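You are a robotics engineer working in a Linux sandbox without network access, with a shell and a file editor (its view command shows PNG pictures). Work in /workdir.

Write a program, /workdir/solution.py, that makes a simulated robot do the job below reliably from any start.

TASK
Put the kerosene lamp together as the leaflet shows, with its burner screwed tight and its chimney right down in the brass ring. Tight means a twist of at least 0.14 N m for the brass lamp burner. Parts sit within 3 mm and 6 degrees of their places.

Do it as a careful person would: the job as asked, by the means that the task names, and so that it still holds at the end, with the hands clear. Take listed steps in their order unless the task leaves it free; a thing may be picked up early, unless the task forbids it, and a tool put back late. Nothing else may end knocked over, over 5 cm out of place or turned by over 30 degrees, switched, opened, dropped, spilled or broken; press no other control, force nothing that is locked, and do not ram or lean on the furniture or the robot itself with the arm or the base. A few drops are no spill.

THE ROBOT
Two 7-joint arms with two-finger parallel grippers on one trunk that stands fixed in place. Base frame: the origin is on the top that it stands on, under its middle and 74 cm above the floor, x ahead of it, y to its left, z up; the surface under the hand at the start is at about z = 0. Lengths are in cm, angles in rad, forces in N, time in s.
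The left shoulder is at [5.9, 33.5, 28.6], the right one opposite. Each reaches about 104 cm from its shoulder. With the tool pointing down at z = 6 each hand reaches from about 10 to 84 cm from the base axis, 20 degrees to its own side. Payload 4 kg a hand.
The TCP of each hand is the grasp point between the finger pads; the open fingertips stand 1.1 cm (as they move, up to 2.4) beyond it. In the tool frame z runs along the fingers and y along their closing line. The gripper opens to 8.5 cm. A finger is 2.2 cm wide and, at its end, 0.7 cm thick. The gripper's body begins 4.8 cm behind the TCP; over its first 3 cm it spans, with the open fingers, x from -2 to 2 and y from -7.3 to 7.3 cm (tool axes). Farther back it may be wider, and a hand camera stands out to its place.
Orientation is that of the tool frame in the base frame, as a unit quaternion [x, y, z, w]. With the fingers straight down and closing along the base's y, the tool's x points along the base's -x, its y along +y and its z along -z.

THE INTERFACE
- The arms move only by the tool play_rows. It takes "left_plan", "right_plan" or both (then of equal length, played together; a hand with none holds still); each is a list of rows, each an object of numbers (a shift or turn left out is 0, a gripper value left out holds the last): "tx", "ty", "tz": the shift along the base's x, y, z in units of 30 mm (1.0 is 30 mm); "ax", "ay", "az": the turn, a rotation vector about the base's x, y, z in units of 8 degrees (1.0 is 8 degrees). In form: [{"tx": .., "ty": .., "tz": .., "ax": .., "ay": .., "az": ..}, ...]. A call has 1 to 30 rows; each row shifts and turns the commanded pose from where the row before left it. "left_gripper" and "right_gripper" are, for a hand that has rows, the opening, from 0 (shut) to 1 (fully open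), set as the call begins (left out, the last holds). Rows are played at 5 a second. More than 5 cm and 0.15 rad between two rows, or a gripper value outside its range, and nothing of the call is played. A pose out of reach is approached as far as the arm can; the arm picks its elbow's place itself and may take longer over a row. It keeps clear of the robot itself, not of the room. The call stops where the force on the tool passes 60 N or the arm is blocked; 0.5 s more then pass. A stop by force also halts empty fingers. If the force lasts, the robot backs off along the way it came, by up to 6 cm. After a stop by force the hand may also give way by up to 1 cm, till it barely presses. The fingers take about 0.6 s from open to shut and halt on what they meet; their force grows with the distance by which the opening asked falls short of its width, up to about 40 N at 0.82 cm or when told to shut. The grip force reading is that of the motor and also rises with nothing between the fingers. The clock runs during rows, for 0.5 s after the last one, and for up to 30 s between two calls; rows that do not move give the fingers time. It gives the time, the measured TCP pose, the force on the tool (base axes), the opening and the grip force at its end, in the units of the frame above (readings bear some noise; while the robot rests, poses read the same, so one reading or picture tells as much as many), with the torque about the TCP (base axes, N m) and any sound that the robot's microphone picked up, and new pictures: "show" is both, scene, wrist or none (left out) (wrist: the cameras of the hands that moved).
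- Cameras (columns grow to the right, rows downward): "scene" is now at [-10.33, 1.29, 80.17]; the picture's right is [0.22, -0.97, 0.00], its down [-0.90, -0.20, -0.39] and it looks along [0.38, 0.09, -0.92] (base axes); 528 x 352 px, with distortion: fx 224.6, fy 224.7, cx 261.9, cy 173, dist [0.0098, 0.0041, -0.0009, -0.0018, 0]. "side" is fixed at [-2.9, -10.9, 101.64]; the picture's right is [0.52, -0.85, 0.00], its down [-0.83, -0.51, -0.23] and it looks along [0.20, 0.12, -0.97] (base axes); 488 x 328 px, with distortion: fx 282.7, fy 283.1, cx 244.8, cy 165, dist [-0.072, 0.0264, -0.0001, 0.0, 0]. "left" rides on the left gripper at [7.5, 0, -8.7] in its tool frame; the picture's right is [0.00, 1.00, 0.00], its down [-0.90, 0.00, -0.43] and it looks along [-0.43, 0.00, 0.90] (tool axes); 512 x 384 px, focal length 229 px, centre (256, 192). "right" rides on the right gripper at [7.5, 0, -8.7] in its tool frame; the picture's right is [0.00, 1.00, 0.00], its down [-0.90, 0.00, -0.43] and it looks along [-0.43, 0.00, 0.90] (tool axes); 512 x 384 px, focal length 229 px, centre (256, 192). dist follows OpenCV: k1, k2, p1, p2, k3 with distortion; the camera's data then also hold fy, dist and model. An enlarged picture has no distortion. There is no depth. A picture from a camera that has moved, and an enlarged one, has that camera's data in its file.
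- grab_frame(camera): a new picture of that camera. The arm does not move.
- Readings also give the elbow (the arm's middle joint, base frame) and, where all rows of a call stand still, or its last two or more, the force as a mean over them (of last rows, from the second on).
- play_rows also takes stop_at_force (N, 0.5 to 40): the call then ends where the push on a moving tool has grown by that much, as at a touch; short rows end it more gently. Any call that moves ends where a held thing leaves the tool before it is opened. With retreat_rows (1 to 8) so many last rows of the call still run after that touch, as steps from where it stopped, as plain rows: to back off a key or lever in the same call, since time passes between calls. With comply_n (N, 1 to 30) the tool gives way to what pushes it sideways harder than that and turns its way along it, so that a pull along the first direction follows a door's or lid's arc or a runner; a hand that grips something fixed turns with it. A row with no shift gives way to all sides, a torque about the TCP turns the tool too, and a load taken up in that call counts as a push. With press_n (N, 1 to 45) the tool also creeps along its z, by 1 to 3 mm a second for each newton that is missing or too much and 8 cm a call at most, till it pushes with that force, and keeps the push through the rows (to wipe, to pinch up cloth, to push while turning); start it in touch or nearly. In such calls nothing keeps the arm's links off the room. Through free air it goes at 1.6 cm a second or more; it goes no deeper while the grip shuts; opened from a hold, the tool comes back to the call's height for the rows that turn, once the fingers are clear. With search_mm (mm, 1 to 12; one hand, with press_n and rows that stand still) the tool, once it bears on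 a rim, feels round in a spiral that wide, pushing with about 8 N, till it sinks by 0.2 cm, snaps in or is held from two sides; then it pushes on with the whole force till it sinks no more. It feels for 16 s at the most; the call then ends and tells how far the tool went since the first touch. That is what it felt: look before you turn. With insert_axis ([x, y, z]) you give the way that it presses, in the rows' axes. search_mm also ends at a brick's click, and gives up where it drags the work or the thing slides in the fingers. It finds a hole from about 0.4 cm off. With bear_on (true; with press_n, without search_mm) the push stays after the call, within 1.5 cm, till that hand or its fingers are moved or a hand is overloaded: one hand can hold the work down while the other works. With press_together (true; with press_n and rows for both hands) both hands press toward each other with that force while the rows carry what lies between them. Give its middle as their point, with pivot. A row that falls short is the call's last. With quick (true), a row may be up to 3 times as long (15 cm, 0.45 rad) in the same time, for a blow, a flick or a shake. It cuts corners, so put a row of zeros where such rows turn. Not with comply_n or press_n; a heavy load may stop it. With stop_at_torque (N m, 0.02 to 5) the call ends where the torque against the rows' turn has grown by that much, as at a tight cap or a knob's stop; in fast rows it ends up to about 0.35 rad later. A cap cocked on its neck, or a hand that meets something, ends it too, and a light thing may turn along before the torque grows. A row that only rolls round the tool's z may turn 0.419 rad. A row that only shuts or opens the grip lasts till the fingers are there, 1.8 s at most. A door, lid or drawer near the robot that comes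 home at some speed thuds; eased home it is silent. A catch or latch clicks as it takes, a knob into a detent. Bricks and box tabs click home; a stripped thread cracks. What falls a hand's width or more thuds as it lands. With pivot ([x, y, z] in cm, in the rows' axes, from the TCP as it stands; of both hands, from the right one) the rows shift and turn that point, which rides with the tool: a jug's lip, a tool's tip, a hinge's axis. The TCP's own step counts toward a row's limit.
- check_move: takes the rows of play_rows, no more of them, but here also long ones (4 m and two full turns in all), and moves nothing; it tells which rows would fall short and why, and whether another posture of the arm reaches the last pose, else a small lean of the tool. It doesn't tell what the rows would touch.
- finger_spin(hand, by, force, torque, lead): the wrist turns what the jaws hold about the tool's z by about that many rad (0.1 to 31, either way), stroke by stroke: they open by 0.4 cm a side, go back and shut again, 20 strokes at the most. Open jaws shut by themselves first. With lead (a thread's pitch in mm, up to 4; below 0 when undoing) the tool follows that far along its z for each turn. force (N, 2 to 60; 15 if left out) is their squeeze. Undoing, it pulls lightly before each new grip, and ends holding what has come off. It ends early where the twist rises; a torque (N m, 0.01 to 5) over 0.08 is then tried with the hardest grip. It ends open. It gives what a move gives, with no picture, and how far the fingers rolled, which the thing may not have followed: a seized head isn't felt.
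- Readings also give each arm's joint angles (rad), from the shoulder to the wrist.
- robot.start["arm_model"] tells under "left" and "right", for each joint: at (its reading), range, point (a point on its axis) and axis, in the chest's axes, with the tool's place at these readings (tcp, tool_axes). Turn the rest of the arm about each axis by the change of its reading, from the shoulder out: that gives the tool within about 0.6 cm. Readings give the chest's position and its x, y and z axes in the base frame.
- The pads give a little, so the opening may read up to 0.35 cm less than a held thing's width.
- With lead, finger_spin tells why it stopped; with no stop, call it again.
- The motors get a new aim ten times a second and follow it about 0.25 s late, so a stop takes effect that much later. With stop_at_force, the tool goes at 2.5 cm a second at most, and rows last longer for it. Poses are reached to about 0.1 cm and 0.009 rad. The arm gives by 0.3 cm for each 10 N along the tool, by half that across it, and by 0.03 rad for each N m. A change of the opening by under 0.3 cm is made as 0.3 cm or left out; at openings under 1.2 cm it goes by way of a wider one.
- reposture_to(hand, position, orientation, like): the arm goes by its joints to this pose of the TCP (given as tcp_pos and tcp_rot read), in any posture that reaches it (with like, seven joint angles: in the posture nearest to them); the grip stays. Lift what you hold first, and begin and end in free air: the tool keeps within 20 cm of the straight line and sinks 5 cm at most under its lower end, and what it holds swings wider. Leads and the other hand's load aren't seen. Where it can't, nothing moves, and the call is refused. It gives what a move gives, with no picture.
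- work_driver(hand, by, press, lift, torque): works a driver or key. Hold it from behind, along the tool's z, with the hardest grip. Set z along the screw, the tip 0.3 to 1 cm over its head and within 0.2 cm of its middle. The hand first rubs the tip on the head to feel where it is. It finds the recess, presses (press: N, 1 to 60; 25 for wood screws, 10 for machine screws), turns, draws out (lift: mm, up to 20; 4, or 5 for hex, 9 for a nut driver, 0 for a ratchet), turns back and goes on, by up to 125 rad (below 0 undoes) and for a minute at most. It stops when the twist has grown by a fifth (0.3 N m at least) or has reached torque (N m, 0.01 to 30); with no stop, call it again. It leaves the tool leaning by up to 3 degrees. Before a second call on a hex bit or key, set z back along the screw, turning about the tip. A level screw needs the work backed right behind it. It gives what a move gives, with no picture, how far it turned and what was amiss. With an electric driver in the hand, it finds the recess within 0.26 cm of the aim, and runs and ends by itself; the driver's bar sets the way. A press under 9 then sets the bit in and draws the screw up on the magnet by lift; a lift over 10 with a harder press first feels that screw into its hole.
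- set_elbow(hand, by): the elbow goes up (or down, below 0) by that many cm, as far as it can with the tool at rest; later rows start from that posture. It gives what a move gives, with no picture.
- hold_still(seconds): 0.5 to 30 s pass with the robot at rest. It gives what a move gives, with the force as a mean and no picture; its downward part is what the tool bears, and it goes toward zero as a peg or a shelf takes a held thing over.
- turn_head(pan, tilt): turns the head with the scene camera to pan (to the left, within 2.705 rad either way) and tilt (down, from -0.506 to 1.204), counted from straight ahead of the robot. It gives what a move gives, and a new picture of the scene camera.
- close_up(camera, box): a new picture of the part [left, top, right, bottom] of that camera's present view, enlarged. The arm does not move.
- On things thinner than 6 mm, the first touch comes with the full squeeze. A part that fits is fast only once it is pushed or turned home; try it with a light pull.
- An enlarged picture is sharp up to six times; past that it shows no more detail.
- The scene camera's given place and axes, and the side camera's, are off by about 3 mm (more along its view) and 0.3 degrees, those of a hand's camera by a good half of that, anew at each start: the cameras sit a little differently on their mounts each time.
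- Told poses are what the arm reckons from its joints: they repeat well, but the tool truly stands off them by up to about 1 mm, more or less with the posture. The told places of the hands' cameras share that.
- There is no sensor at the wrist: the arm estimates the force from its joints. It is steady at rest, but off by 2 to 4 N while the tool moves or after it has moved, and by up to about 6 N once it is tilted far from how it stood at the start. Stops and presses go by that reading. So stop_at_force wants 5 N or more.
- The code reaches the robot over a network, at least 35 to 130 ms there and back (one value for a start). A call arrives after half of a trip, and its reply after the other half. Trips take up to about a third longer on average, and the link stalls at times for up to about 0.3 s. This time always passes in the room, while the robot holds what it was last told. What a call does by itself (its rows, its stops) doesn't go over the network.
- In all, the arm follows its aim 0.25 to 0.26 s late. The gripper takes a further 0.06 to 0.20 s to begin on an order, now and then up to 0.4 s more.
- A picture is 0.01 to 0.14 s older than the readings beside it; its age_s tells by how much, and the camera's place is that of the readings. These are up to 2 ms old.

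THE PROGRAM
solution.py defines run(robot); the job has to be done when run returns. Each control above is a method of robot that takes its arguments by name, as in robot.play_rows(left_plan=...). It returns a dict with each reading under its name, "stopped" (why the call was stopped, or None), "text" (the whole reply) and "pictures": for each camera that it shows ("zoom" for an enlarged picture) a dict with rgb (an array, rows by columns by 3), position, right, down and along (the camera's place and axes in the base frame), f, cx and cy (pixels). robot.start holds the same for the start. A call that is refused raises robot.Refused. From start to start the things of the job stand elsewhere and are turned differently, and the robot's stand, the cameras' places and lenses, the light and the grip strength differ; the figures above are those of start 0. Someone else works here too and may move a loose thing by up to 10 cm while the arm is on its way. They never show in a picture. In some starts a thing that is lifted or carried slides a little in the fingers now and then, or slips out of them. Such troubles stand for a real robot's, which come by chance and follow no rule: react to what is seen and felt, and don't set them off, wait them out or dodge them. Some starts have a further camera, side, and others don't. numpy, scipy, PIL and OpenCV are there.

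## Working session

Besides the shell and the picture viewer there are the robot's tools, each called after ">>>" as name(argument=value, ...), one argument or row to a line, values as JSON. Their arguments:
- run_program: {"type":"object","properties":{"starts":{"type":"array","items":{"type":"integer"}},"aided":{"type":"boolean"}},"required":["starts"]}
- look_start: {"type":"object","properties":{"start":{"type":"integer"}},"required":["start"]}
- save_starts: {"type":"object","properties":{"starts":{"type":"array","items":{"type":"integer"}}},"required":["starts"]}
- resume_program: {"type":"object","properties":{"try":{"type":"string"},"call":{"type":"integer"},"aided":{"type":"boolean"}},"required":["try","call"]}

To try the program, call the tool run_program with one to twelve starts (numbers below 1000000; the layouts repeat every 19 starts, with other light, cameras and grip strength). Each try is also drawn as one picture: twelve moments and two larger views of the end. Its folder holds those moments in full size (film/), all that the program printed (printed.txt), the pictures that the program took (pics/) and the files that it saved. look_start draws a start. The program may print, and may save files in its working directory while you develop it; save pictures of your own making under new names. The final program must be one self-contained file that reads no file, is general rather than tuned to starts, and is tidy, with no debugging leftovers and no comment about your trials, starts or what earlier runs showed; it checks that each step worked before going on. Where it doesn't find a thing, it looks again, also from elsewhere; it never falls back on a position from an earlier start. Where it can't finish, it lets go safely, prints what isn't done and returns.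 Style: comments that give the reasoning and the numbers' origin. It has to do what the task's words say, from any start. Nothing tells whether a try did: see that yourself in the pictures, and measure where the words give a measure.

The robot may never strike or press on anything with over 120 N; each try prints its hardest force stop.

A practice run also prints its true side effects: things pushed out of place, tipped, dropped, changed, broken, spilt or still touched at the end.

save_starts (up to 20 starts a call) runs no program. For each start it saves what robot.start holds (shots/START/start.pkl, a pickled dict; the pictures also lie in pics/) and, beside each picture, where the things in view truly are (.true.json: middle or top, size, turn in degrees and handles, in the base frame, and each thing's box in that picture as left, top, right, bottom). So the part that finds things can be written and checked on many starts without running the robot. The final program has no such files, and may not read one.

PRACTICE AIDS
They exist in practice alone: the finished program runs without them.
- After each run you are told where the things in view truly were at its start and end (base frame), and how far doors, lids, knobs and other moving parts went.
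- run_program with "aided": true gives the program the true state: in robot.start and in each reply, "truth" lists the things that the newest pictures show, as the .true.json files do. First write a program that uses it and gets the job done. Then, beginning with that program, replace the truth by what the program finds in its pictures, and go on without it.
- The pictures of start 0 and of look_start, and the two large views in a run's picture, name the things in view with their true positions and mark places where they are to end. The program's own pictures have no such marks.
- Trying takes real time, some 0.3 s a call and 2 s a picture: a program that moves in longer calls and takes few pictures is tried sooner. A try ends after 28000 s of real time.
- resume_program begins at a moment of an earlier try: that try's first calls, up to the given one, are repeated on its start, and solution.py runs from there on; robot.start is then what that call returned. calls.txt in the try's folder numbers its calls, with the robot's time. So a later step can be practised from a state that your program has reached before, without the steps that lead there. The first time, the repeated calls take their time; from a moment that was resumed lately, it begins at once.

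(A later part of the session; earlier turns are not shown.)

```bash
cd /workdir && cat dev/p1_model.py dev/p2_body.py
```

```text
"""Put the kerosene lamp together: burner, wick, ring, dome and chimney, in the leaflet's order.

Lengths are in cm, angles in rad, forces in N, and places in the robot's base frame.
"""
from collections import Counter
from contextlib import suppress
from copy import copy
from dataclasses import dataclass, replace
from itertools import product

import cv2
import numpy as np
from scipy import ndimage
from scipy.spatial.transform import Rotation, Slerp

UP = np.array([0.0, 0.0, 1.0])
HANDS = ("left", "right")
YAWS = np.linspace(-np.pi, np.pi, 24, endpoint=False)


class Trouble(Exception):
    """A step did not work; the message says what was seen or felt."""


def other(hand):
    return HANDS[1 - HANDS.index(hand)]


def unit(v):
    return v / np.maximum(np.linalg.norm(v, axis=-1, keepdims=True), 1e-9)


def turn(axis, angle):
    """Rotation matrices about one axis, for one angle or an array of them."""
    angle = np.asarray(angle, float)
    vectors = angle.reshape(-1, 1) * np.asarray(axis, float)
    return Rotation.from_rotvec(vectors).as_matrix().reshape(angle.shape + (3, 3))


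def turn_between(a, b):
    """The rotation vector that takes orientation a to b."""
    return Rotation.from_matrix(b @ a.T).as_rotvec()


def righting(axis):
    """The shortest rotation that makes this axis upright."""
    normal = np.cross(axis, UP)
    return turn(unit(normal), np.arctan2(np.linalg.norm(normal), axis[2]))


def leaning(*tilts):
    """Axes that lean all ways round, by each of these angles."""
    return np.concatenate([turn(UP, YAWS) @ [np.sin(tilt), 0, np.cos(tilt)] for tilt in tilts])


def tool_axes(yaw, lean=0.0):
    """Fingers down, the camera looking along the heading yaw, the fingers leant that way.

    The lean is about the closing line, so the pads stay upright and hold a round part squarely.
    """
    return turn(UP, yaw) @ turn([0, -1, 0], lean) @ np.diag([-1.0, 1.0, -1.0])


def heading(axes):
    """The yaw of a tool, read from its closing line."""
    return np.arctan2(-axes[0, 1], axes[1, 1])


def slant(axes, axis=UP):
    """The lean that the tool has when this axis of a part is upright."""
    return np.arctan2(-axes[..., 0] @ axis, -axes[..., 2] @ axis)


def wrap(angle):
    return (angle + np.pi) % (2 * np.pi) - np.pi


def fingertip(gap):
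    """How far the fingertips stand beyond the TCP: 1.1 cm open, 2.4 cm shut, on a 5.7 cm link."""
    return np.sqrt(5.715 ** 2 - (gap / 2 - 0.6) ** 2) - 3.283


# ---------------------------------------------------------------- the parts

@dataclass
class Grip:
    width: float             # that the jaws read on the part
    opening: float           # of the jaws on their way down
    tips: float              # height of the fingertips over the part's foot
    skew: float = 0.0        # the tool's heading from the axis of a part that lies


@dataclass(eq=False)
class Part:
    """A turned part. Its sizes are measured in enlarged pictures and with the jaws."""
    name: str
    profile: list            # corners of its section: radius, height, 1 where an edge shows
    hues: tuple = ("pale",)  # the colours that it shows
    tilts: tuple = (0.0, np.pi)  # at which it lies still: on the faces of its hull that bear its weight
    rest: float = 0.0        # height of its foot where it stands at first
    seat: float = 0.0        # height of its foot on the lamp
    catch: float = 0.0       # this far over its seat it is already captive, and may be let go
    floor: float = 7.0       # on the lamp the fingertips have to stay above this
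    grip: Grip = None
    spare: Grip = None       # only to take it elsewhere, if it lies too near to something for the other
    max_slant: float = 0.55  # of the tool to its axis, when it is set on the lamp
    leans: tuple = (-1.2, 0.68)  # past these the wrist, or the camera, would touch the table beside it

    def __post_init__(self):
        self.profile = np.array(self.profile, float)
        self.radius, self.height = self.profile[:, :2].max(0)


BASE = Part("base", [
    (0, 0, 0), (4.6, 0, 0), (4.6, 0.5, 0), (2.5, 1.5, 0), (4.8, 4.5, 0), (4.2, 5.9, 0), (1.68, 7.0, 0),
    (1.7, 8.07, 1), (1.6, 8.2, 1), (1.3, 8.2, 1), (1.15, 8.04, 1), (1.12, 7.0, 0), (0, 7.0, 0)])
BURNER = Part("burner", [
    (0.45, 0, 1), (1.08, 0, 1), (1.08, 0.7, 1), (1.86, 0.75, 1), (1.8, 1.9, 1), (1.2, 1.9, 1), (1.2, 2.64, 1),
    (1.05, 2.8, 1), (0.75, 2.8, 1), (0.75, 4.1, 1), (0.59, 4.1, 1), (0.44, 3.9, 1)],
    hues=("brass",), tilts=(0.0, 0.76, 2.02, np.pi), rest=2.3, seat=8.15, catch=0.25,
    grip=Grip(3.75, 6.0, 0.9), spare=Grip(4.3, 6.4, 1.0, np.pi / 2))
WICK = Part("wick", [
    (0, 0, 0), (0.4, 0.24, 1), (0.4, 5.8, 0), (0.67, 5.8, 1), (0.67, 6.9, 0), (0.6, 7.0, 1), (0.4, 7.0, 1),
    (0.4, 7.5, 0), (0.31, 7.6, 1), (0, 7.6, 0)],
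    hues=("pale", "brass"), tilts=(1.52,), rest=0.6, seat=5.8, catch=3.5, floor=11.6,
    grip=Grip(1.35, 3.6, 5.3), spare=Grip(0.9, 2.6, 1.2), max_slant=0.9)
RING = Part("ring", [
    (1.28, 0, 1), (2.76, 0, 1), (2.89, 1.9, 1), (2.73, 1.9, 1), (2.55, 1.5, 0), (2.55, 0.3, 0), (1.24, 0.28, 1)],
    hues=("brass",), seat=9.4, catch=0.85, grip=Grip(5.7, 8.0, 0.3), max_slant=0.5)
# The dome is held on its straight skirt, and let go before the fingers get into the ring.
DOME = Part("dome", [
    (1.25, 0.12, 1), (1.37, 0, 1), (1.6, 0, 1), (1.6, 1.5, 1), (1.45, 2.4, 0), (1.05, 3.2, 1), (0.82, 3.2, 1),
    (1.2, 2.3, 0), (1.25, 1.5, 0)],
    tilts=(0.0, 1.73, np.pi), seat=9.7, catch=1.9, floor=11.3,
    grip=Grip(3.15, 5.4, 0.65), spare=Grip(3.3, 5.4, 0.65, np.pi / 2), max_slant=0.2)
CHIMNEY = Part("chimney", [
    (2.5, 0, 0), (2.5, 1.7, 0), (3.42, 4.7, 0), (3.47, 6.0, 0), (3.34, 7.02, 1), (3.23, 7.13, 1), (2.33, 10.0, 0),
    (1.9, 12.0, 0), (1.95, 13.58, 0), (2.0, 13.58, 1), (2.0, 14.0, 1), (1.69, 14.0, 1), (1.5, 0, 0)],
    tilts=(0.0, 1.76, np.pi), seat=9.7, catch=0.8,
    grip=Grip(3.85, 6.6, 11.7), spare=Grip(5.1, 7.6, 0.0), max_slant=0.5, leans=(-1.5, 1.2))
ORDER = (BURNER, WICK, RING, DOME, CHIMNEY)

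BURNER_HOME = 7.5            # the burner's foot when its knurl bears on the neck
HOLDER = (6.0, 3.0, 3.0)     # half length, half width and height of the block for burner and wick
HOLES = 6.0                  # between the two holes in it
NECK, BELLY = (1.7, 8.2), (4.8, 6.6)  # the base as cylinders: radius and height
HANDLE = (8.2, 6.6)          # likewise its handle, which may point any way
LEAFLET = (21.0, 19.3, 26.5)  # half width, depth and height of the board on its stand
LEAFLET_LEAN = np.radians(30)
CARRY = 15.5                 # clears the tallest loose thing, wherever someone may put it
BITE = 0.9                   # how far the fingertips reach past the middle of a grip


@dataclass
class Pose:
    """The middle of a part's foot, its axis, and the share of its edges that a picture bore out."""
    foot: np.ndarray
    axis: np.ndarray
    score: float = 0.0

    def at(self, height):
        return self.foot + self.axis * height

    def top(self, part):
        """Height of the part's highest point."""
        r, z, _ = part.profile.T
        return self.foot[2] + (z * self.axis[2] + r * np.linalg.norm(self.axis[:2])).max()

    def bottom(self, part):
        return -Pose(-self.foot, -self.axis).top(part)

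    def tilt(self):
        return np.arccos(np.clip(self.axis[2], -1, 1))


def lowest_corner(axes):
    """From the middle of a fingertip to its lowest corner; it is 2.2 cm wide, less the rounding."""
    return -0.9 * np.sign(np.round(axes[..., 2:, 0], 2)) * axes[..., 0]


def tip_drop(axes, gap):
    """How far the fingers reach below the TCP."""
    return -(fingertip(gap) * axes[..., 2] + lowest_corner(axes))[..., 2]


def grip_pose(grip, pose, axes, floor):
    """The TCP that puts the pads on the part's grip band, drawn back as far as the floor demands."""
    band, along = pose.at(grip.tips + BITE), axes[..., 2]
    corner = BITE * along + lowest_corner(axes)
    lack = np.maximum(floor + 0.2 - (band + corner)[..., 2:], 0)
    return band + corner * lack / corner[..., 2:] + along * (BITE - fingertip(grip.width))


# ---------------------------------------------------------------- the arms

FINGERS = 6                  # so many of an arm's spheres are fingers, which may come down to the table
MAX_ROLL = 2.75              # 0.3 short of the wrist's stop, as the elbow may be off its top


class Arm:
    """Shoulder, elbow and wrist as ball, hinge and ball; true to 2 mm, enough to plan with."""

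    def __init__(self, start, hand):
        model = start["arm_model"][hand]
        points, axes = np.array(model["point"]), unit(np.array(model["axis"]))
        tcp = np.array(model["tcp"])
        for i in range(6, -1, -1):  # undo each joint's reading: the arm then points straight up
            back = turn(axes[i], -model["at"][i])
            points[i + 1:] = (points[i + 1:] - points[i]) @ back.T + points[i]
            axes[i + 1:] = axes[i + 1:] @ back.T
            tcp = back @ (tcp - points[i]) + points[i]
        self.sign = np.sign(axes[range(7), [2, 1, 2, 1, 2, 1, 2]])
        self.shoulder = np.append(points[0, :2], points[1, 2]) + start["chest position"]
        self.links = np.diff([points[1, 2], points[3, 2], points[5, 2], tcp[2]])
        self.limits = np.array(model["range"])
        self.side = np.sign(self.shoulder[1])

    def forward(self, joints):
        """Elbow, wrist, TCP and tool axes for joint angles."""
        angles = joints * self.sign
        axes, place, places = np.eye(3), self.shoulder, []
        for i in range(7):
            axes = axes @ turn([0, i % 2, 1 - i % 2], angles[..., i])
            if i % 2:
                place = place + axes[..., 2] * self.links[i // 2]
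                places.append(place)
        return (*places, axes @ np.diag([-1.0, -1.0, 1.0]))

    def posture(self, tcp, axes):
        """Joint angles with the elbow on top, and their least room to a limit (below 0: no reach)."""
        upper, fore, hand = self.links
        reach = tcp - hand * axes[..., 2] - self.shoulder
        span = np.linalg.norm(reach, axis=-1)
        elbow = np.arccos(np.clip((span ** 2 - upper ** 2 - fore ** 2) / (2 * upper * fore), -1, 1))
        swing = np.arctan2(reach[..., 1], reach[..., 0])
        lift = np.arccos(reach[..., 2] / span) - np.arctan2(fore * np.sin(elbow), upper + fore * np.cos(elbow))
        forearm = turn(UP, swing) @ turn([0, 1, 0], lift + elbow)
        rest = np.swapaxes(forearm, -1, -2) @ axes @ np.diag([-1.0, -1.0, 1.0])
        twist = np.arctan2(rest[..., 1, 2], rest[..., 0, 2])
        bend = np.arccos(np.clip(rest[..., 2, 2], -1, 1))
        roll = np.arctan2(rest[..., 2, 1], -rest[..., 2, 0])
        joints = np.stack([swing, lift, 0 * lift, elbow, twist, bend, roll], -1) * self.sign
        room = np.minimum(joints - self.limits[:, 0], self.limits[:, 1] - joints)
        # Keep off a stretched elbow and a straight or folded-over wrist, where small moves need
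        # wide swings. The roll's own limit is left to the caller.
        return joints, np.min([room[..., :6].min(-1), elbow - 0.4, bend - 0.15, 1.5 - np.abs(twist)], axis=0)

    def spheres(self, joints, gap):
        """Centres and radii of spheres that cover fingers, gripper, camera, wrist and forearm."""
        elbow, wrist, tcp, axes = self.forward(joints)
        tip, y = fingertip(gap), gap / 2
        pairs = [(0, y + 0.5, tip - 0.9, 1.15), (0, y + 0.8, tip - 2.4, 1.3), (0, y + 1.3, tip - 4.3, 1.6),
                 (0, min(y + 2.4, 5.3), -4.3, 2.1), (0, 5.1, -6.8, 2.5), (0, 2.0, -7.3, 2.9),
                 (0, 2.6, -10.5, 3.6), (7.7, 1.0, -10.0, 2.9)]
        local = np.array([(x, s * y, z, r) for x, y, z, r in pairs for s in (-1, 1)]
                         + [(5.0, 0, -13.0, 3.0)] + [(0, 0, z, 5.0) for z in (-14.5, -19, -23.5, -28)])
        on_hand = tcp[..., None, :] + local[:, :3] @ np.swapaxes(axes, -1, -2)
        on_arm = wrist[..., None, :] + np.linspace(0, 1, 6)[:, None] * (elbow - wrist)[..., None, :]
        return np.concatenate([on_hand, on_arm], -2), np.append(local[:, 3], [6.0] * 6)


# ---------------------------------------------------------------- room to move

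def outside(*beyond):
    """The distance to a body, from the distances beyond its faces; below 0 inside it."""
    return np.linalg.norm(np.maximum(beyond, 0), axis=0) + np.minimum(np.max(beyond, axis=0), 0)


def seen_from(points, place):
    """The coordinates of points in the frame of a thing with this x, y and heading."""
    return np.moveaxis((points - [place[0], place[1], 0]) @ turn(UP, place[2]), -1, 0)


def to_cylinder(points, place, radius, top):
    return outside(np.linalg.norm(points[..., :2] - place[:2], axis=-1) - radius, points[..., 2] - top)


def to_rod(points, a, b, radius):
    a, line = np.asarray(a, float), np.subtract(b, a)
    share = np.clip((points - a) @ line / (line @ line), 0, 1)
    return np.linalg.norm(points - a - share[..., None] * line, axis=-1) - radius


def to_part(points, part, pose):
    height = (points - pose.foot) @ pose.axis
    beside = np.linalg.norm(np.cross(points - pose.foot, pose.axis), axis=-1)
    return outside(beside - part.radius, np.abs(height - part.height / 2) - part.height / 2)


def to_holder(points, holder):
    along, across, z = seen_from(points, holder)
    return outside(np.abs(along) - HOLDER[0], np.abs(across) - HOLDER[1], z - HOLDER[2])


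def to_leaflet(points, leaflet):
    """Distance to the wedge under the board; leaflet is its lower edge's middle and heading."""
    half, depth, height = LEAFLET
    back, across, z = seen_from(points, leaflet)
    face = z * np.sin(LEAFLET_LEAN) - back * np.cos(LEAFLET_LEAN)
    return outside(np.max([face, z - height, back - depth, -back], axis=0), np.abs(across) - half)


class World:
    """What is known of the table and the things on it."""

    def __init__(self, arms):
        self.arms = arms
        self.table = None        # outline of the top
        self.leaflet = None      # x, y and heading
        self.holder = None       # likewise
        self.pose = {}           # of the base, and of each part that is loose
        self.lost = {}           # where those that are missing were last; they may still be there
        self.fitted = {}         # the parts on the lamp, in order, with the heights of their feet

    def stack(self):
        """The lamp as it now stands: pairs of a part and the height of its foot."""
        return [(BASE, 0.0), *self.fitted.items()]

    def lose(self, part):
        if part in self.pose:
            self.lost[part] = self.pose.pop(part)

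    def mount(self, part):
        self.lose(part)
        self.lost.pop(part)
        self.fitted[part] = part.seat

    def lamp_top(self):
        return max(z + part.height for part, z in self.stack())

    def over_table(self, place):
        """How far a place lies inside the table's edge."""
        return cv2.pointPolygonTest(self.table, (float(place[0]), float(place[1])), True)

    def support(self, part):
        """What a loose part rests on, and the height that the fingertips have to stay above."""
        middle = self.pose[part].at(part.height / 2)
        if middle[2] > BASE.height and np.linalg.norm((middle - self.pose[BASE].foot)[:2]) < BASE.radius:
            return BASE, part.floor
        if middle[2] > HOLDER[2] and self.holder is not None and to_holder(middle * [1, 1, 0], self.holder) < 0:
            return HOLDER, HOLDER[2]
        return None, 0.0

    def distance(self, points, skip=()):
        """Distance from points to the nearest thing, leaving out those in skip."""
        # The head's stand: a foot with a bracket, and a pole that leans back to the head.
        near = [to_cylinder(points, np.array([-1.0, 0.0]), 6.5, 10.0),
                to_rod(points, (-3, 0, 8), (-12, 0, 72), 3.5), to_rod(points, (-14, 0, 80), (-12, 0, 80), 10.0)]
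        near += [to_cylinder(points, arm.shoulder, 5.8, arm.shoulder[2] + 6) for arm in self.arms.values()]
        poses = {part: pose for part, pose in {**self.lost, **self.pose}.items() if part not in skip}
        near += [to_part(points, part, pose) for part, pose in poses.items() if part is not BASE]
        if self.leaflet is not None:
            near.append(to_leaflet(points, self.leaflet))
        if self.holder is not None and HOLDER not in skip:
            near.append(to_holder(points, self.holder))
        if BASE in poses:
            sizes = [(part.radius, z + part.height) for part, z in self.fitted.items()] + [NECK, BELLY, HANDLE]
            near += [to_cylinder(points, poses[BASE].foot, *size) for size in sizes if size not in skip]
        return np.min(near, axis=0)

    def clearance(self, hand, joints, gap, skip=()):
        centres, radii = self.arms[hand].spheres(joints, gap)
        # The other arm can be swung aside, all but its upper arm, which stays about upright.
        column = to_cylinder(centres, self.arms[other(hand)].shoulder, 6.5, 75.0)
        free = np.minimum(self.distance(centres, skip), column) - radii
        return np.minimum(free.min(-1), 2 * (centres[..., 2] - radii)[..., FINGERS:].min(-1))

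    def rate(self, hand, tcp, axes, gap, skip=(), least=0.2):
        """A cost for tool poses: low with room all round and at the joints, infinite if barred."""
        joints, room = self.arms[hand].posture(tcp, axes)
        room = np.minimum(room, MAX_ROLL - np.abs(joints[..., 6]))
        free = self.clearance(hand, joints, gap, skip)
        cost = np.clip(1 - room / 0.3, 0, 1) ** 2 + 3 * np.clip(1 - free / 4.0, 0, 2) ** 2
        return np.where((room > 0.03) & (free > least), cost, np.inf)


# ---------------------------------------------------------------- moving

STILL = (np.zeros(3), np.zeros(3))


def eased(leg):
    """Poses along leg(s), s from 0 to 1, that start and end gently and keep to the rows' limits."""
    tcp, axes = leg(np.linspace(0, 1, 21))
    shift = np.linalg.norm(np.diff(tcp, axis=0), axis=1).max() * 20
    angle = Rotation.from_matrix(axes[1:] @ np.swapaxes(axes[:-1], 1, 2)).magnitude().max() * 20
    if shift < 0.01 and angle < 0.001:
        return []
    # Mid-way the easing runs at 1.5 times its mean pace; a row may be 5 cm and 0.15 rad at most.
    s = np.linspace(0, 1, int(np.ceil(1.5 * max(shift / 4.2, angle / 0.135))) + 2)[1:]
    return list(zip(*leg(s * s * (3 - 2 * s))))


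def straight(tcp, axes, new_tcp, new_axes):
    """A leg along a straight line, with the shortest turn."""
    turning = Slerp([0, 1], Rotation.from_matrix([axes, new_axes]))
    return lambda s: (tcp + np.outer(s, new_tcp - tcp), turning(s).as_matrix())


class Body:
    """The robot's controls and its latest readings."""

    def __init__(self, robot, world):
        self.robot, self.world = robot, world
        self.now = dict(robot.start)

    def call(self, control, **arguments):
        try:
            reply = getattr(self.robot, control)(**arguments)
        except self.robot.Refused as refusal:
            raise Trouble(f"{control} was refused: {refusal}") from refusal
        self.now.update(reply)
        return reply

    def pose(self, hand):
        return np.array(self.now[hand + "_tcp_pos"]), Rotation.from_quat(self.now[hand + "_tcp_rot"]).as_matrix()

    def gap(self, hand):
        return self.now[hand + "_finger_gap"]

    def joints(self, hand):
        return np.array(self.now[hand + "_joint angles"])

    def play(self, hand, steps, opening=None, **options):
        """Play steps of (shift, rotation vector); returns why they were stopped, or None."""
        if opening is not None:
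            options[hand + "_gripper"] = float(opening / 8.5)
        rows = [dict(zip(("tx", "ty", "tz", "ax", "ay", "az"), map(float, [*shift / 3, *spin / np.radians(8)])))
                for shift, spin in steps]
        for first in range(0, len(rows), 30):
            stopped = self.call("play_rows", **{hand + "_plan": rows[first:first + 30]}, **options)["stopped"]
            if stopped:
                return stopped
        return None

    def follow(self, hand, poses, **options):
        """Go through the poses from where the tool is read to be, which also takes up its sag."""
        poses = [self.pose(hand)] + poses
        return self.play(hand, [(b[0] - a[0], turn_between(a[1], b[1])) for a, b in zip(poses, poses[1:])], **options)

    def run(self, hand, legs, opening=None):
        """Follow legs through free air, and make sure of arriving."""
        poses = [pose for leg in legs for pose in eased(leg)]
        if not poses:
            return
        stopped = self.follow(hand, poses, opening=opening)
        tcp, axes = self.pose(hand)
        short = np.linalg.norm(poses[-1][0] - tcp) + 10 * np.linalg.norm(turn_between(axes, poses[-1][1]))
        if stopped or short > 1.5:
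            raise Trouble(f"the {hand} hand stopped on its way: {stopped or 'out of reach'}")

    def move(self, hand, *places, axes=None):
        """Go in straight lines through these places."""
        poses = [self.pose(hand)]
        poses += [(place, poses[0][1] if axes is None else axes) for place in places]
        self.run(hand, [straight(*a, *b) for a, b in zip(poses, poses[1:])])

    def rise(self, hand, height):
        """Go straight up as far as the arm reaches, and draw it in for the rest of the height."""
        arm, (tcp, axes) = self.world.arms[hand], self.pose(hand)
        if tcp[2] > height - 0.2:
            return
        above = np.linspace(tcp, np.append(tcp[:2], height), 30)
        inward = above[-1] + np.outer(np.arange(20), unit((arm.shoulder - tcp) * [1, 1, 0]))
        room = arm.posture(above, axes)[1]
        enough = min(room[0], 0.02)
        self.move(hand, above[np.cumprod(room >= enough).sum() - 1],
                  inward[np.minimum(arm.posture(inward, axes)[1], enough).argmax()])

    def feel(self, hand, shift, pace=0.3):
        """Shift the tool by pace cm a row until it touches something; tells whether it did."""
        count = int(np.ceil(np.linalg.norm(shift) / pace))
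        # The force reading is off by up to 4 N in motion, so 7 N is the least that is sure.
        stopped = self.play(hand, [(shift / count, np.zeros(3))] * count, stop_at_force=7)
        if stopped and "left the tool" in stopped:
            raise Trouble(stopped)
        return bool(stopped)

    def roll(self, hand, angle):
        """Turn an upright tool on the spot; such rows may be 0.42 rad each."""
        count = int(abs(angle) / 0.35) + 1
        if abs(angle) > 0.01 and (stopped := self.play(hand, [(np.zeros(3), UP * angle / count)] * count)):
            raise Trouble(f"the {hand} hand can't turn: {stopped}")

    def jaws(self, hand, opening):
        """Set the opening in cm, and wait for the fingers."""
        self.play(hand, [STILL], opening)

    def arc(self, hand, tcp, axes, new_tcp, new_axes, bulge):
        """A leg round the shoulder that turns the way the wrist's stop allows."""
        arm = self.world.arms[hand]
        out = np.array([tcp, new_tcp])[:, :2] - arm.shoulder[:2]
        radius, bearing = np.linalg.norm(out, axis=1), np.arctan2(out[:, 1], out[:, 0])
        swing = bearing[1] - bearing[0]
        roll = (arm.posture(new_tcp, new_axes)[0][6] - self.joints(hand)[6]) * arm.sign[6]
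        yaw = heading(axes), heading(new_axes)
        spin = swing - roll + wrap(yaw[1] - yaw[0] - swing + roll)
        tipping = Slerp([0, 1], Rotation.from_matrix([turn(UP, -yaw[0]) @ axes, turn(UP, -yaw[1]) @ new_axes]))

        def leg(s):
            r = np.interp(s, [0, 1], radius) + bulge * np.sin(np.pi * s)
            way = bearing[0] + s * swing
            places = np.c_[arm.shoulder[0] + r * np.cos(way), arm.shoulder[1] + r * np.sin(way),
                           np.interp(s, [0, 1], [tcp[2], new_tcp[2]])]
            return places, turn(UP, yaw[0] + s * spin) @ tipping(s).as_matrix()
        return leg

    def whole_arm(self, hand, joints):
        """Spheres that cover an arm from its shoulder on."""
        arm = self.world.arms[hand]
        centres, radii = arm.spheres(joints, self.gap(hand))
        upper = arm.shoulder + np.linspace(0, 1, 6)[:, None] * (centres[..., -1:, :] - arm.shoulder)
        return np.concatenate([centres, upper], -2), np.append(radii, [6.0] * 6)

    def between_arms(self, hand, joints, other_joints):
        """The least distance between this arm, in any of these postures, and the other one."""
        centres, radii = self.whole_arm(hand, joints)
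        others, other_radii = self.whole_arm(other(hand), other_joints)
        apart = np.linalg.norm(centres[..., None, :] - others, axis=-1) - radii[:, None] - other_radii
        return apart.min()

    def route(self, hand, tcp, axes, load=None):
        """The lowest and most direct legs to a pose that leave room for the arm and its load."""
        arm, (start, start_axes) = self.world.arms[hand], self.pose(hand)
        found = []
        for height, bulge in [(h, b) for h in (0, 26, 34, 42, 48) for b in (0, 7, -7, 14, -14)]:
            first, last = [np.append(p[:2], max(p[2], height)) for p in (start, tcp)]
            legs = (straight(start, start_axes, first, start_axes),
                    self.arc(hand, first, start_axes, last, axes, bulge), straight(last, axes, tcp, axes))
            places, turns = map(np.concatenate, zip(*[way(np.linspace(0, 1, n)) for way, n in zip(legs, (6, 30, 6))]))
            joints, room = arm.posture(places, turns)
            free = self.world.clearance(hand, joints, self.gap(hand))
            if load:
                spine = load.pose(places, turns).at(np.linspace(0, load.part.height, 5)[:, None, None])
                free = np.minimum(free, self.world.distance(spine).min(0) - load.part.radius + 2.0)
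            # Neither end can be changed, so the room that is asked for grows from theirs to 4 cm.
            asked = np.minimum(*(free[end] + 0.2 * np.linalg.norm(places - places[end], axis=1) for end in (0, -1)))
            lack = (np.minimum(asked, 4.0) - free).max() + 50 * (min(0.03, room[0]) - min(0.03, room.min()))
            barred = free.min() < min(free[0], free[-1], 0) - 0.5
            found.append((barred, max(lack, 0.3) + 0.01 * (height + 1.5 * abs(bulge)), legs, joints))
            if found[-1][1] <= 0.3:
                break
        barred, _, legs, joints = min(found, key=lambda way: way[:2])
        if barred:
            raise Trouble(f"the {hand} hand has no free way")
        return legs, joints

    def travel(self, hand, tcp, axes, load=None, opening=None, ask_room=True):
        """Go to a pose over the things, with the other arm out of the way."""
        legs, joints = self.route(hand, tcp, axes, load)
        if ask_room:
            self.make_room(hand, joints)
        self.run(hand, legs, opening)

    def parking(self, hand, bearing, radius=31.0):
        """A pose well over the leaflet, with the wrist at mid-roll and the camera on the outside."""
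        place = self.world.arms[hand].shoulder + radius * np.array([np.cos(bearing), np.sin(bearing), 0])
        return np.append(place[:2], 42.0), tool_axes(bearing + np.pi)

    def park_choices(self, hand):
        """Parking poses that are safe, each with its joint angles."""
        for bearing in np.arange(-1.6, 1.61, 0.2):
            for radius in (27.0, 35.0, 45.0):
                pose = self.parking(hand, bearing, radius)
                joints = self.world.arms[hand].posture(*pose)[0]
                # Past the table's edge there may be a wall; the camera stands out by 10.6 cm.
                if self.world.over_table(pose[0]) > 8 and self.world.clearance(hand, joints, 8.5) > 3:
                    yield pose, joints

    def park(self, hand, bearing=0.0, load=None):
        """Take a hand up, as nearly as may be at this bearing from its shoulder."""
        swing = bearing * self.world.arms[hand].sign[0]
        pose, joints = min(self.park_choices(hand), key=lambda choice: abs(choice[1][0] - swing) + abs(choice[1][1]))
        self.travel(hand, *pose, load)
        # The arm drifts from the planned posture as it works. Here the upper arm stands upright,
        # so it turns back on the spot.
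        if abs(self.joints(hand)[2]) > 0.4 and not load:
            with suppress(Trouble):  # if it is refused, the drifted posture will do
                self.call("reposture_to", hand=hand, position=pose[0].tolist(), like=joints.tolist(),
                          orientation=Rotation.from_matrix(pose[1]).as_quat().tolist())

    def make_room(self, hand, joints):
        """Swing the other arm aside if this one would come near it in any of these postures."""
        idle = other(hand)
        present = self.between_arms(hand, joints, self.joints(idle))
        if present > 6:
            return
        choices = [(self.between_arms(hand, joints, parked), parked, pose) for pose, parked in self.park_choices(idle)]
        apart, _, pose = max(choices, key=lambda choice: min(choice[0], 14.0) - abs(choice[1][0]))
        if apart > present + 1:
            self.travel(idle, *pose, ask_room=False)
```

```bash
cd /workdir && cat dev/p4_job.py
```

```text
# ---------------------------------------------------------------- choosing grips

LEANS = (0.0, 0.09, -0.09, 0.18, -0.18, 0.3, -0.3, 0.45, -0.45, 0.55, -0.55, 0.68, -0.7, -0.85, -1.0, -1.15)


@dataclass
class Load:
    """A part in a hand; its foot and axis are in the tool frame."""
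    hand: str
    part: Part
    grip: Grip
    foot: np.ndarray = None
    axis: np.ndarray = None
    for_lamp: bool = False   # otherwise it has to be set down and gripped anew first

    def seen_at(self, pose, tcp, axes):
        return replace(self, foot=(pose.foot - tcp) @ axes, axis=pose.axis @ axes)

    def pose(self, tcp, axes):
        return Pose(tcp + axes @ self.foot, axes @ self.axis)

    def slant(self):
        return 0.0 if self.grip.skew else slant(np.eye(3), self.axis)

    def lean_down(self):
        """The lean to put it on the table with: as near to upright as may be, unless it has to lie."""
        lying = self.part is WICK or self.grip is self.part.spare
        return np.clip(self.slant() - lying * np.sign(self.slant()) * np.pi / 2, *self.part.leans)


def hover(tcp, axes, height):
    """The TCP on the way in to this one, with the fingertips at the given height."""
    # Straight from above, unless the tool leans so far that the palm would hide the part.
    way = UP + np.cross(axes[..., 1], UP) * np.tan(np.maximum(-slant(axes) - 0.45, 0))[..., None]
    return tcp + way * (height + tip_drop(axes, 4.0) - tcp[..., 2])[..., None]


class Planner:
    """Chooses hands and poses that leave room for the fingers, the camera and the arm."""

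    def __init__(self, world, mounts):
        self.world, self.mounts = world, mounts

    def sight_line(self, load):
        """A direction from the hand's camera, in the tool frame, in which the lamp shows clear of the load."""
        sights = unit(np.array([(x, y, 1) for y in (0, 0.3, 0.45) for x in (-0.2, -0.15, -0.1, -0.05, 0)]))
        r, z, _ = load.part.profile.T
        middles = load.foot + np.outer(z, load.axis) - self.mounts[load.hand].origin
        angles = (np.linalg.norm(np.cross(sights[:, None], middles), axis=-1) - r) / np.linalg.norm(middles, axis=-1)
        return sights[np.minimum(angles.min(1), 0.14).argmax()]  # the ring spans about 0.12 rad a side

    def over_lamp(self, load, axes):
        """TCPs for an upright load: to look at the lamp from, over the lamp, and on its seat."""
        lamp, part = self.world.pose[BASE].foot, load.part
        seat = lamp + UP * part.seat - axes @ load.foot
        above = seat + UP * (CARRY - part.seat)
        camera, sight = above + axes @ self.mounts[load.hand].origin, axes @ self.sight_line(load)
        seen = camera + sight * (part.seat + 1 - camera[..., 2:]) / sight[..., 2:]
        return above + (lamp - seen) * [1, 1, 0], above, seat

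    def placing(self, load, yaw):
        """The cost and the tool axes of the best way to set a load on the lamp; yaw is the present one."""
        axes = tool_axes(yaw + YAWS, load.slant())
        cost = sum(self.world.rate(load.hand, tcp, axes, load.grip.opening, (load.part, BASE))
                   for tcp in self.over_lamp(load, axes)) / 2 + 0.05 * np.abs(YAWS)
        return cost.min(), axes[cost.argmin()]

    def gripping(self, load, axes, tried):
        """The cost, TCP and axes of the best of these ways to take a load up; tried are those that failed."""
        world, hand, part, arm = self.world, load.hand, load.part, self.world.arms[load.hand]
        pose, (support, floor) = world.pose[part], world.support(part)
        tcp = grip_pose(load.grip, pose, axes, floor)
        places = np.array([tcp, hover(tcp, axes, max(CARRY, pose.top(part) + 4)), tcp + UP * CARRY])
        # The spheres are fatter than the fingers and the base's handle is only on one side, so as
        # a last resort a tighter way may be felt out.
        cost = np.minimum(world.rate(hand, places, axes, load.grip.opening, (part, support)).sum(0),
                          world.rate(hand, places, axes, load.grip.opening, (part, support, HANDLE), -0.5).sum(0) + 16)
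        cost += 0.05 * np.abs(arm.posture(tcp, axes)[0][:, 6]) + 4 * np.abs(slant(axes))
        for old_hand, old_axes, place in tried:
            if old_hand == hand and np.linalg.norm(place - pose.foot) < 3:
                cost += 1.0 + 3.0 * (Rotation.from_matrix(axes @ old_axes.T).magnitude() < 0.6)
        best = cost.argmin()
        return cost[best] + np.linalg.norm((pose.foot - arm.shoulder)[:2]) / 100, tcp[best], axes[best]

    def picking(self, part, tried):
        """The tool axes that suit a loose part best, and the load that it will then be."""
        pose, choices = self.world.pose[part], []
        ways = [(part.grip, YAWS)]
        if abs(pose.axis[2]) <= 0.97:  # the pads have to meet a lying part squarely
            ways = [(grip, np.array([np.arctan2(pose.axis[1], pose.axis[0]) + grip.skew + half_turn]))
                    for grip in (part.grip, part.spare) if grip for half_turn in (0, np.pi)]
        for hand, lean, (grip, yaws) in product(HANDS, LEANS, ways):
            cost, tcp, axes = self.gripping(Load(hand, part, grip), tool_axes(yaws, lean), tried)
            load = Load(hand, part, grip).seen_at(pose, tcp, axes)
            if np.isfinite(cost) and grip is part.grip and abs(load.slant()) <= part.max_slant:
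                choices.append((cost + self.placing(load, heading(axes))[0], axes, replace(load, for_lamp=True)))
            # Otherwise it goes by way of the table; twice, if it can't be righted in one go.
            left_over = abs(load.slant() - load.lean_down()) if grip is part.grip else 2.0
            choices.append((cost + 7 + 0.5 * abs(load.slant()) + 12 * left_over, axes, load))
        cost, axes, load = min(choices, key=lambda choice: choice[0])
        if not np.isfinite(cost):
            self.world.lose(part)  # another look may tell otherwise
            raise Trouble(f"no hand can get at the {part.name}")
        return axes, load

    def putting_down(self, load, yaw):
        """The TCP and tool axes that set a load on a free spot, where the next grip is a better one."""
        world, part, choices = self.world, load.part, []
        axes = tool_axes(yaw + YAWS, load.lean_down())
        hung, first = load.pose(np.zeros(3), axes), load.pose(np.zeros(3), axes[0])
        tilt, lowest = first.tilt(), min(first.bottom(part), -tip_drop(axes[0], load.grip.width))
        # If it is left lying, the next grip has to come from beyond its top.
        next_axes = tool_axes(yaw + YAWS) if tilt < 0.5 else tool_axes(np.arctan2(*hung.axis.T[1::-1]), -1.0)
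        shoulder = world.arms[load.hand].shoulder * [1, 1, 0]
        for radius, bearing in ((r, b) for r in range(29, 78, 6) for b in np.arange(-1.5, 1.51, 0.15)):
            spot = shoulder + radius * turn(UP, bearing)[:, 0]
            margin = world.over_table(spot)  # a part that topples may roll some 20 cm
            if margin > 12:
                tcp = spot - hung.at(part.height / 2) * [1, 1, 0] - UP * lowest
                cost = sum(world.rate(load.hand, tcp + UP * up, axes, load.grip.opening)
                           + np.minimum(world.rate(load.hand, tcp + UP * up, next_axes, part.grip.opening), 3)
                           for up in (0.5, CARRY))
                size = max(part.radius, np.sin(tilt) * part.height / 2)
                cost += max(8 + size - world.distance(spot + UP), 0) ** 2 + 0.05 * np.abs(YAWS)
                cost += np.linalg.norm(spot - {**world.lost, **world.pose}[BASE].foot) / 30 + max(30 - margin, 0) / 4
                choices.append((cost.min(), tcp[cost.argmin()], axes[cost.argmin()]))
        cost, tcp, axes = min(choices, key=lambda choice: choice[0], default=(np.inf, None, None))
        if not np.isfinite(cost):
            raise Trouble(f"there is no room to put the {part.name} down")
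        return tcp, axes

    def strokes(self):
        """The hand, first heading and angle of the longest free stroke round the lamp's axis."""
        yaws, choices = np.arange(-np.pi, np.pi + 3.2, 0.1), []
        axes = tool_axes(yaws)
        tcp = grip_pose(BURNER.grip, Pose(self.world.pose[BASE].at(BURNER_HOME), UP), axes, BURNER.floor)
        for hand in HANDS:
            cost = self.world.rate(hand, tcp, axes, BURNER.grip.opening, (BASE,))
            cost += 0.1 * self.world.arms[hand].posture(tcp, axes)[0][:, 6] ** 2
            for count in (32, 24, 12):
                worst = np.lib.stride_tricks.sliding_window_view(cost, count).max(1)
                choices.append((worst.min() - 0.05 * count, hand, yaws[worst.argmin() + count - 1], 0.1 * (count - 1)))
        cost, hand, yaw, angle = min(choices)
        if not np.isfinite(cost):
            raise Trouble("no hand has room to turn the burner")
        return hand, yaw, angle


# ---------------------------------------------------------------- the job

PRESS = 15.0                 # holds the lamp by its friction on the table, up to about 0.3 N m
TWIST = 0.14                 # N m, as the task asks
TWIST_ERROR = 0.05           # of one reading, as the torque is only estimated from the joints
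THREAD = 0.2 / (2 * np.pi)   # cm that the burner sinks for each rad
FREE_THREAD = 18.0           # the thread has three turns; this much of it runs freely
ATTEMPTS = 14                # at one part; righting one that is upside down takes three
REPEATS = 5                  # a trouble that comes so often won't go away


def is_tight(twists):
    """Whether the last two or more twists, on average, pass the mark by twice the error of that mean."""
    return any(np.mean(twists[-n:]) >= TWIST + 2 * TWIST_ERROR / np.sqrt(n) for n in range(2, len(twists) + 1))


class Job:
    def __init__(self, robot):
        self.world = World({hand: Arm(robot.start, hand) for hand in HANDS})
        self.body = Body(robot, self.world)
        self.eyes = Eyes(self.body, self.world)
        self.planner = Planner(self.world, self.eyes.mounts)
        self.load = None
        self.tried = []          # hand, axes and place of each grip that was tried
        self.busy = None         # the hand that worked last
        self.tight = False

    def survey(self, needed):
        """Find whatever isn't placed, from further viewpoints until all is found."""
        world, held = self.world, self.load and self.load.part
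        missing = [part for part in SOUGHT if part not in (*world.pose, *world.fitted, held)]
        for outward in (0.0, 0.8, -0.6, 1.4):
            for hand in sorted(HANDS, key=lambda hand: hand != self.busy):
                if missing and not (self.load and self.load.hand == hand):
                    with suppress(Trouble):  # any viewpoint is better than none
                        self.body.park(hand, outward * world.arms[hand].side)
                    missing = self.eyes.find(missing, ["scene", hand])
        for part in set(missing) & set(needed):
            self.eyes.touched |= {part} - {BASE}  # it may have been knocked over
            raise Trouble(f"the {part.name} is nowhere to be seen")

    def holding(self):
        # The pads give by up to 0.35 cm, and a part may have slid to where it is narrower.
        return -0.8 < self.body.gap(self.load.hand) - self.load.grip.width < 0.45

    def check_grip(self):
        if not self.holding():
            raise Trouble(f"the jaws stand at {self.body.gap(self.load.hand):.1f} cm, not at the part's width")

    def pick(self, part):
        body, world = self.body, self.world
        axes, planned = self.planner.picking(part, self.tried)
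        hand, grip = planned.hand, planned.grip
        self.busy = hand
        self.tried.append((hand, axes, world.pose[part].foot))
        (support, floor), top = world.support(part), world.pose[part].top(part)
        high, low = max(CARRY, top + 4), top + 1.3

        def aim():
            """The TCP for the part as it was last seen, with the pads square to it."""
            nonlocal axes
            pose = world.pose[part]
            if abs(pose.axis[2]) <= 0.97:
                off = np.arctan2(pose.axis[1], pose.axis[0]) + grip.skew - heading(axes)
                axes = turn(UP, wrap(2 * off) / 2) @ axes
            return grip_pose(grip, pose, axes, floor)

        def line_up(height):
            """Look at the part and go over it, with the fingertips at this height; returns the TCP to grip at."""
            self.eyes.confirm(hand, part)
            place = aim()
            body.move(hand, hover(place, axes, height), axes=axes)
            return place

        def feel_to(place):
            if body.feel(hand, place - body.pose(hand)[0], 0.5):
                raise Trouble(f"the fingers met something beside the {part.name}")

        body.travel(hand, hover(aim(), axes, high), axes, opening=grip.opening)
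        # What lay on the lamp may have slid home by itself. Only a burner may still be askew in its thread.
        if support is BASE and part is not BURNER and self.eyes.seated(hand, part)[0]:
            return world.mount(part)
        # Look on arriving and again from close by: the part may have been moved meanwhile.
        tcp = line_up(high)
        feel_to(hover(tcp, axes, low))
        tcp = line_up(low)
        self.eyes.touched.add(part)
        feel_to(tcp)
        body.jaws(hand, 0)
        pose = world.pose.pop(part)
        self.load = planned.seen_at(pose, *body.pose(hand))
        self.load.foot[1] = -self.load.axis[1] * (grip.tips + BITE)  # the pads have centred it
        self.check_grip()
        body.move(hand, tcp + UP * (CARRY - (pose.foot[2] if pose.axis[2] > 0.9 else 0)))
        self.check_grip()

    def measure_load(self):
        """See how the part sits in the fingers by now."""
        self.check_grip()
        seen = self.eyes.held(self.load)
        if seen.score > SURE:
            self.load = self.load.seen_at(seen, *self.body.pose(self.load.hand))
        return seen.score > SURE

    def release(self):
        """Let go and rise; until it is seen again, the part counts as lost where it was left."""
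        load, self.load = self.load, None
        tcp, axes = self.body.pose(load.hand)
        pose = self.world.lost[load.part] = load.pose(tcp, axes)
        self.body.jaws(load.hand, load.grip.opening)
        self.body.rise(load.hand, max(CARRY, pose.top(load.part) + 2.5) + tip_drop(axes, load.grip.opening))
        return pose

    def set_aside(self):
        """Put the load on the table, upright if the grip allows, to be gripped anew."""
        body, hand, part = self.body, self.load.hand, self.load.part
        self.measure_load()
        tcp, axes = self.planner.putting_down(self.load, heading(body.pose(hand)[1]))
        body.travel(hand, tcp + UP * CARRY, axes, self.load)
        self.measure_load()
        low = min(self.load.pose(tcp, axes).bottom(part), tcp[2] - tip_drop(axes, self.load.grip.width))
        body.move(hand, tcp + UP * (1.2 - low))
        body.feel(hand, -2.2 * UP, 0.2)
        pose = self.release()
        if pose.tilt() < 0.2:  # otherwise it topples, and has to be sought
            self.eyes.record(part, Pose(pose.foot * [1, 1, 0], UP))

    def set_on_lamp(self):
        body, world, hand, part = self.body, self.world, self.load.hand, self.load.part
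        cost, axes = self.planner.placing(self.load, heading(body.pose(hand)[1]))
        if not np.isfinite(cost) or abs(self.load.slant()) > part.max_slant + 0.15:
            self.load.for_lamp = False
            raise Trouble(f"this grip won't get the {part.name} onto the lamp")
        body.travel(hand, self.planner.over_lamp(self.load, axes)[0], axes, self.load)
        # One camera measures both load and lamp from one pose, so the error of its mount cancels.
        if not self.measure_load():
            self.load.for_lamp = False
            raise Trouble(f"the {part.name} can't be made out between the fingers")
        axes = body.pose(hand)[1]
        if (axes @ self.load.axis)[2] < np.cos(0.15):
            raise Trouble(f"the {part.name} has swung in the fingers")
        self.eyes.confirm(hand, BASE)
        axes = righting(axes @ self.load.axis) @ axes
        _, above, seat = self.planner.over_lamp(self.load, axes)
        # Go on until the seat is felt, unless the fingers would meet the lamp first.
        drop = max(part.floor + 0.15 + tip_drop(axes, part.grip.width) - seat[2], -0.8)
        if drop > part.catch:
            self.load.for_lamp = False
            raise Trouble(f"the {part.name} has slid too deep into the fingers")
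        body.move(hand, above, seat + UP * (world.lamp_top() + 0.8 - part.seat), axes=axes)
        self.check_grip()
        touched = body.feel(hand, seat + UP * drop - body.pose(hand)[0], 0.2)
        high = body.pose(hand)[0][2] - seat[2]
        if touched and high > min(part.catch, max(drop, 0.6) + 0.3):
            raise Trouble(f"the {part.name} stops {high:.1f} cm over its seat")
        if not touched and not self.eyes.lamp_under(hand, part, part.seat + max(high, 0)):
            raise Trouble(f"the lamp isn't under the {part.name}")
        self.release()
        sits, seen = self.eyes.seated(hand, part)
        if not sits:
            self.eyes.record(part, seen)
            if seen.score < 0.58:  # with so many poses to choose from, the lamp's own edges bear out 0.55
                world.lose(part)
            raise Trouble(f"the {part.name} doesn't sit on its seat")
        world.mount(part)

    def stroke(self, hand, angle, pace, press):
        """Grip the knurl, press, turn clockwise and let go; returns the angle and the twist held."""
        body, count = self.body, int(np.ceil(angle / pace))
        before = heading(body.pose(hand)[1])
        body.jaws(hand, 0)
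        if abs(body.gap(hand) - BURNER.grip.width) > 0.4:
            raise Trouble("the jaws don't find the burner's knurl")
        body.play(hand, [STILL] * 2 + [(np.zeros(3), -UP * angle / count)] * count, press_n=press)
        # The torque reading drifts by as much as is asked for, so take its fall on letting go.
        held = body.now[hand + "_torque"][2]
        body.jaws(hand, BURNER.grip.opening)
        return (before - heading(body.pose(hand)[1]) + 0.5) % (2 * np.pi) - 0.5, held - body.now[hand + "_torque"][2]

    def sight_burner(self, hand):
        """The burner's foot, seen between the open fingers."""
        world = self.world
        guess = Pose(world.pose[BASE].at(world.fitted[BURNER]), UP)
        seen = fit(self.eyes.zoom(hand, guess.at(2.4), 3.8), self.eyes.shape(BURNER), guess, 1.2, 0.3, 0.01)
        if seen.score < SURE:
            raise Trouble("the burner isn't between the fingers")
        foot = seen.at(2.4) - UP * 2.4
        world.pose[BASE].foot = foot * [1, 1, 0]
        return foot

    def screw(self):
        """Screw the burner down. The hand presses as it turns, or the lamp would turn along."""
        body, world = self.body, self.world
        hand, yaw, reach = self.planner.strokes()
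        self.busy, axes = hand, tool_axes(yaw - reach)

        def knurl():
            return grip_pose(BURNER.grip, Pose(world.pose[BASE].at(world.fitted[BURNER]), UP), axes, BURNER.floor)

        body.travel(hand, hover(knurl(), axes, CARRY), axes, opening=BURNER.grip.opening)
        if self.eyes.on_lamp(hand, Shape(BASE))[0].score > 0.7:  # the neck is bare
            world.lost[BURNER] = Pose(world.pose[BASE].at(world.fitted.pop(BURNER)), UP)
            raise Trouble("the burner has come off the lamp")
        self.eyes.confirm(hand, BASE)
        body.move(hand, knurl() + UP * 3.6, axes=axes)
        if body.feel(hand, knurl() - body.pose(hand)[0], 0.5):
            raise Trouble("the fingers met something beside the burner")
        # The hand has to turn about the lamp's own axis. Two looks from opposite sides show how
        # far the camera is off, since that error turns with the tool.
        first, first_axes = self.sight_burner(hand), body.pose(hand)[1]
        body.roll(hand, reach)
        start, axes = self.sight_burner(hand), body.pose(hand)[1]
        self.eyes.error[hand][:2] += np.linalg.solve((axes - first_axes)[:2, :2], (start - first)[:2])
        turned = begun = (BURNER.seat - world.fitted[BURNER]) / THREAD
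        twists, press = [], PRESS
        for count in range(40):
            free = FREE_THREAD - turned
            # Long strokes while the thread runs freely; then short ones, which can't spin the lamp far.
            angle, pace = (min(free, reach), 0.2) if free > 0.5 else (0.02 * press, 0.06)
            body.roll(hand, max(angle - reach + (yaw - heading(body.pose(hand)[1]) + 0.5) % (2 * np.pi) - 0.5, 0))
            # A thread that is slow to take shows in the height, which is seen to 0.1 cm or 3 rad.
            turned = min(turned, begun + (start - self.sight_burner(hand))[2] / THREAD + 3.2)
            world.fitted[BURNER] = max(BURNER.seat - turned * THREAD, BURNER_HOME)
            if count >= 6 and turned < 5:
                world.pose[BURNER] = Pose(world.pose[BASE].at(world.fitted.pop(BURNER)), UP)
                raise Trouble("the thread doesn't take")
            body.move(hand, knurl(), axes=tool_axes(heading(body.pose(hand)[1])))
            angle, twist = self.stroke(hand, angle, pace, press)
            turned += angle
            twists += [twist] if free <= 0.5 else []
            if is_tight(twists):
                world.fitted[BURNER], self.tight = BURNER_HOME, True
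                self.sight_burner(hand)
                return body.rise(hand, CARRY + 2.4)
            if len(twists) > 4 and min(twists[-4:]) > 0.1:  # the lamp slips on the table too soon
                press = min(press + 3, 24)
        raise Trouble("the burner turns and turns without getting tight")

    def withdraw(self):
        """After a trouble: take stock of the grip, and take the hand up for a fresh start."""
        if self.load and not self.holding():
            load, self.load = self.load, None
            self.body.jaws(load.hand, load.grip.opening)
            # The first place to look for it is right below, on the lamp or on the table.
            below = load.pose(*self.body.pose(load.hand)).foot * [1, 1, 0]
            on_lamp = BASE in self.world.pose and np.linalg.norm(below - self.world.pose[BASE].foot) < 2
            self.world.lost[load.part] = Pose(below + UP * load.part.seat * on_lamp, UP)
        elif self.busy and not self.load and self.body.gap(self.busy) < 3.3:
            self.body.jaws(self.busy, BURNER.grip.opening)
        if self.busy:
            hanging = self.load.grip.tips if self.load else 0
            with suppress(Trouble):
                self.body.rise(self.busy, max(CARRY + hanging + 2.5, 26))
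            self.body.park(self.busy, load=self.load)

    def to_do(self):
        return [part for part in ORDER if part not in self.world.fitted or (part is BURNER and not self.tight)]

    def prepare(self):
        """Lift the hands, which may start over the leaflet and in the head's way, and see the room."""
        for hand in HANDS:
            self.body.rise(hand, 42.0)
        self.eyes.room()
        for hand in sorted(HANDS, key=lambda hand: abs(self.body.pose(hand)[0][1])):
            self.body.park(hand)
        self.eyes.room()

    def advance(self, part):
        """Take a part a step further: to a better grip, or to its place."""
        self.survey((BASE, part))
        if part not in self.world.fitted and not self.load:
            self.pick(part)
        if self.load and not self.load.for_lamp:
            return self.set_aside()
        if self.load:
            self.set_on_lamp()
        if not self.tight:
            self.screw()

    def persist(self, step, finished, what):
        """Repeat a step until it is finished, getting clear after each trouble."""
        troubles = Counter()
        for _ in range(ATTEMPTS):
            try:
                step()
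            except Trouble as trouble:
                print(f"{what}: {trouble}")
                troubles[str(trouble)] += 1
                with suppress(Trouble):
                    self.withdraw()
            if finished():
                return
            if REPEATS in troubles.values():
                break
        raise Trouble(f"giving up on the {what}")

    def do(self):
        self.persist(self.prepare, lambda: self.world.leaflet is not None, "room")
        for part in ORDER:
            self.persist(lambda: self.advance(part), lambda: part not in self.to_do(), part.name)
            for hand in HANDS:
                if abs(self.body.joints(hand)[2]) > 1.0:
                    with suppress(Trouble):
                        self.body.park(hand)

    def leave(self):
        """Put down whatever is still held, and take the hands away."""
        if self.load:
            with suppress(Trouble):
                self.set_aside()
        if self.load:  # no free spot was reached, so it goes down where it is
            with suppress(Trouble):
                self.body.feel(self.load.hand, -UP * self.body.pose(self.load.hand)[0][2])
                self.release()
        if self.busy:
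            with suppress(Trouble):
                self.body.park(self.busy)


def run(robot):
    job = Job(robot)
    try:
        job.do()
    except Trouble as trouble:
        print(trouble)
    job.leave()
    left = ", ".join(part.name for part in job.to_do())
    print(f"Not done: {left}" if left else "The lamp is put together, and its burner is tight.")
```

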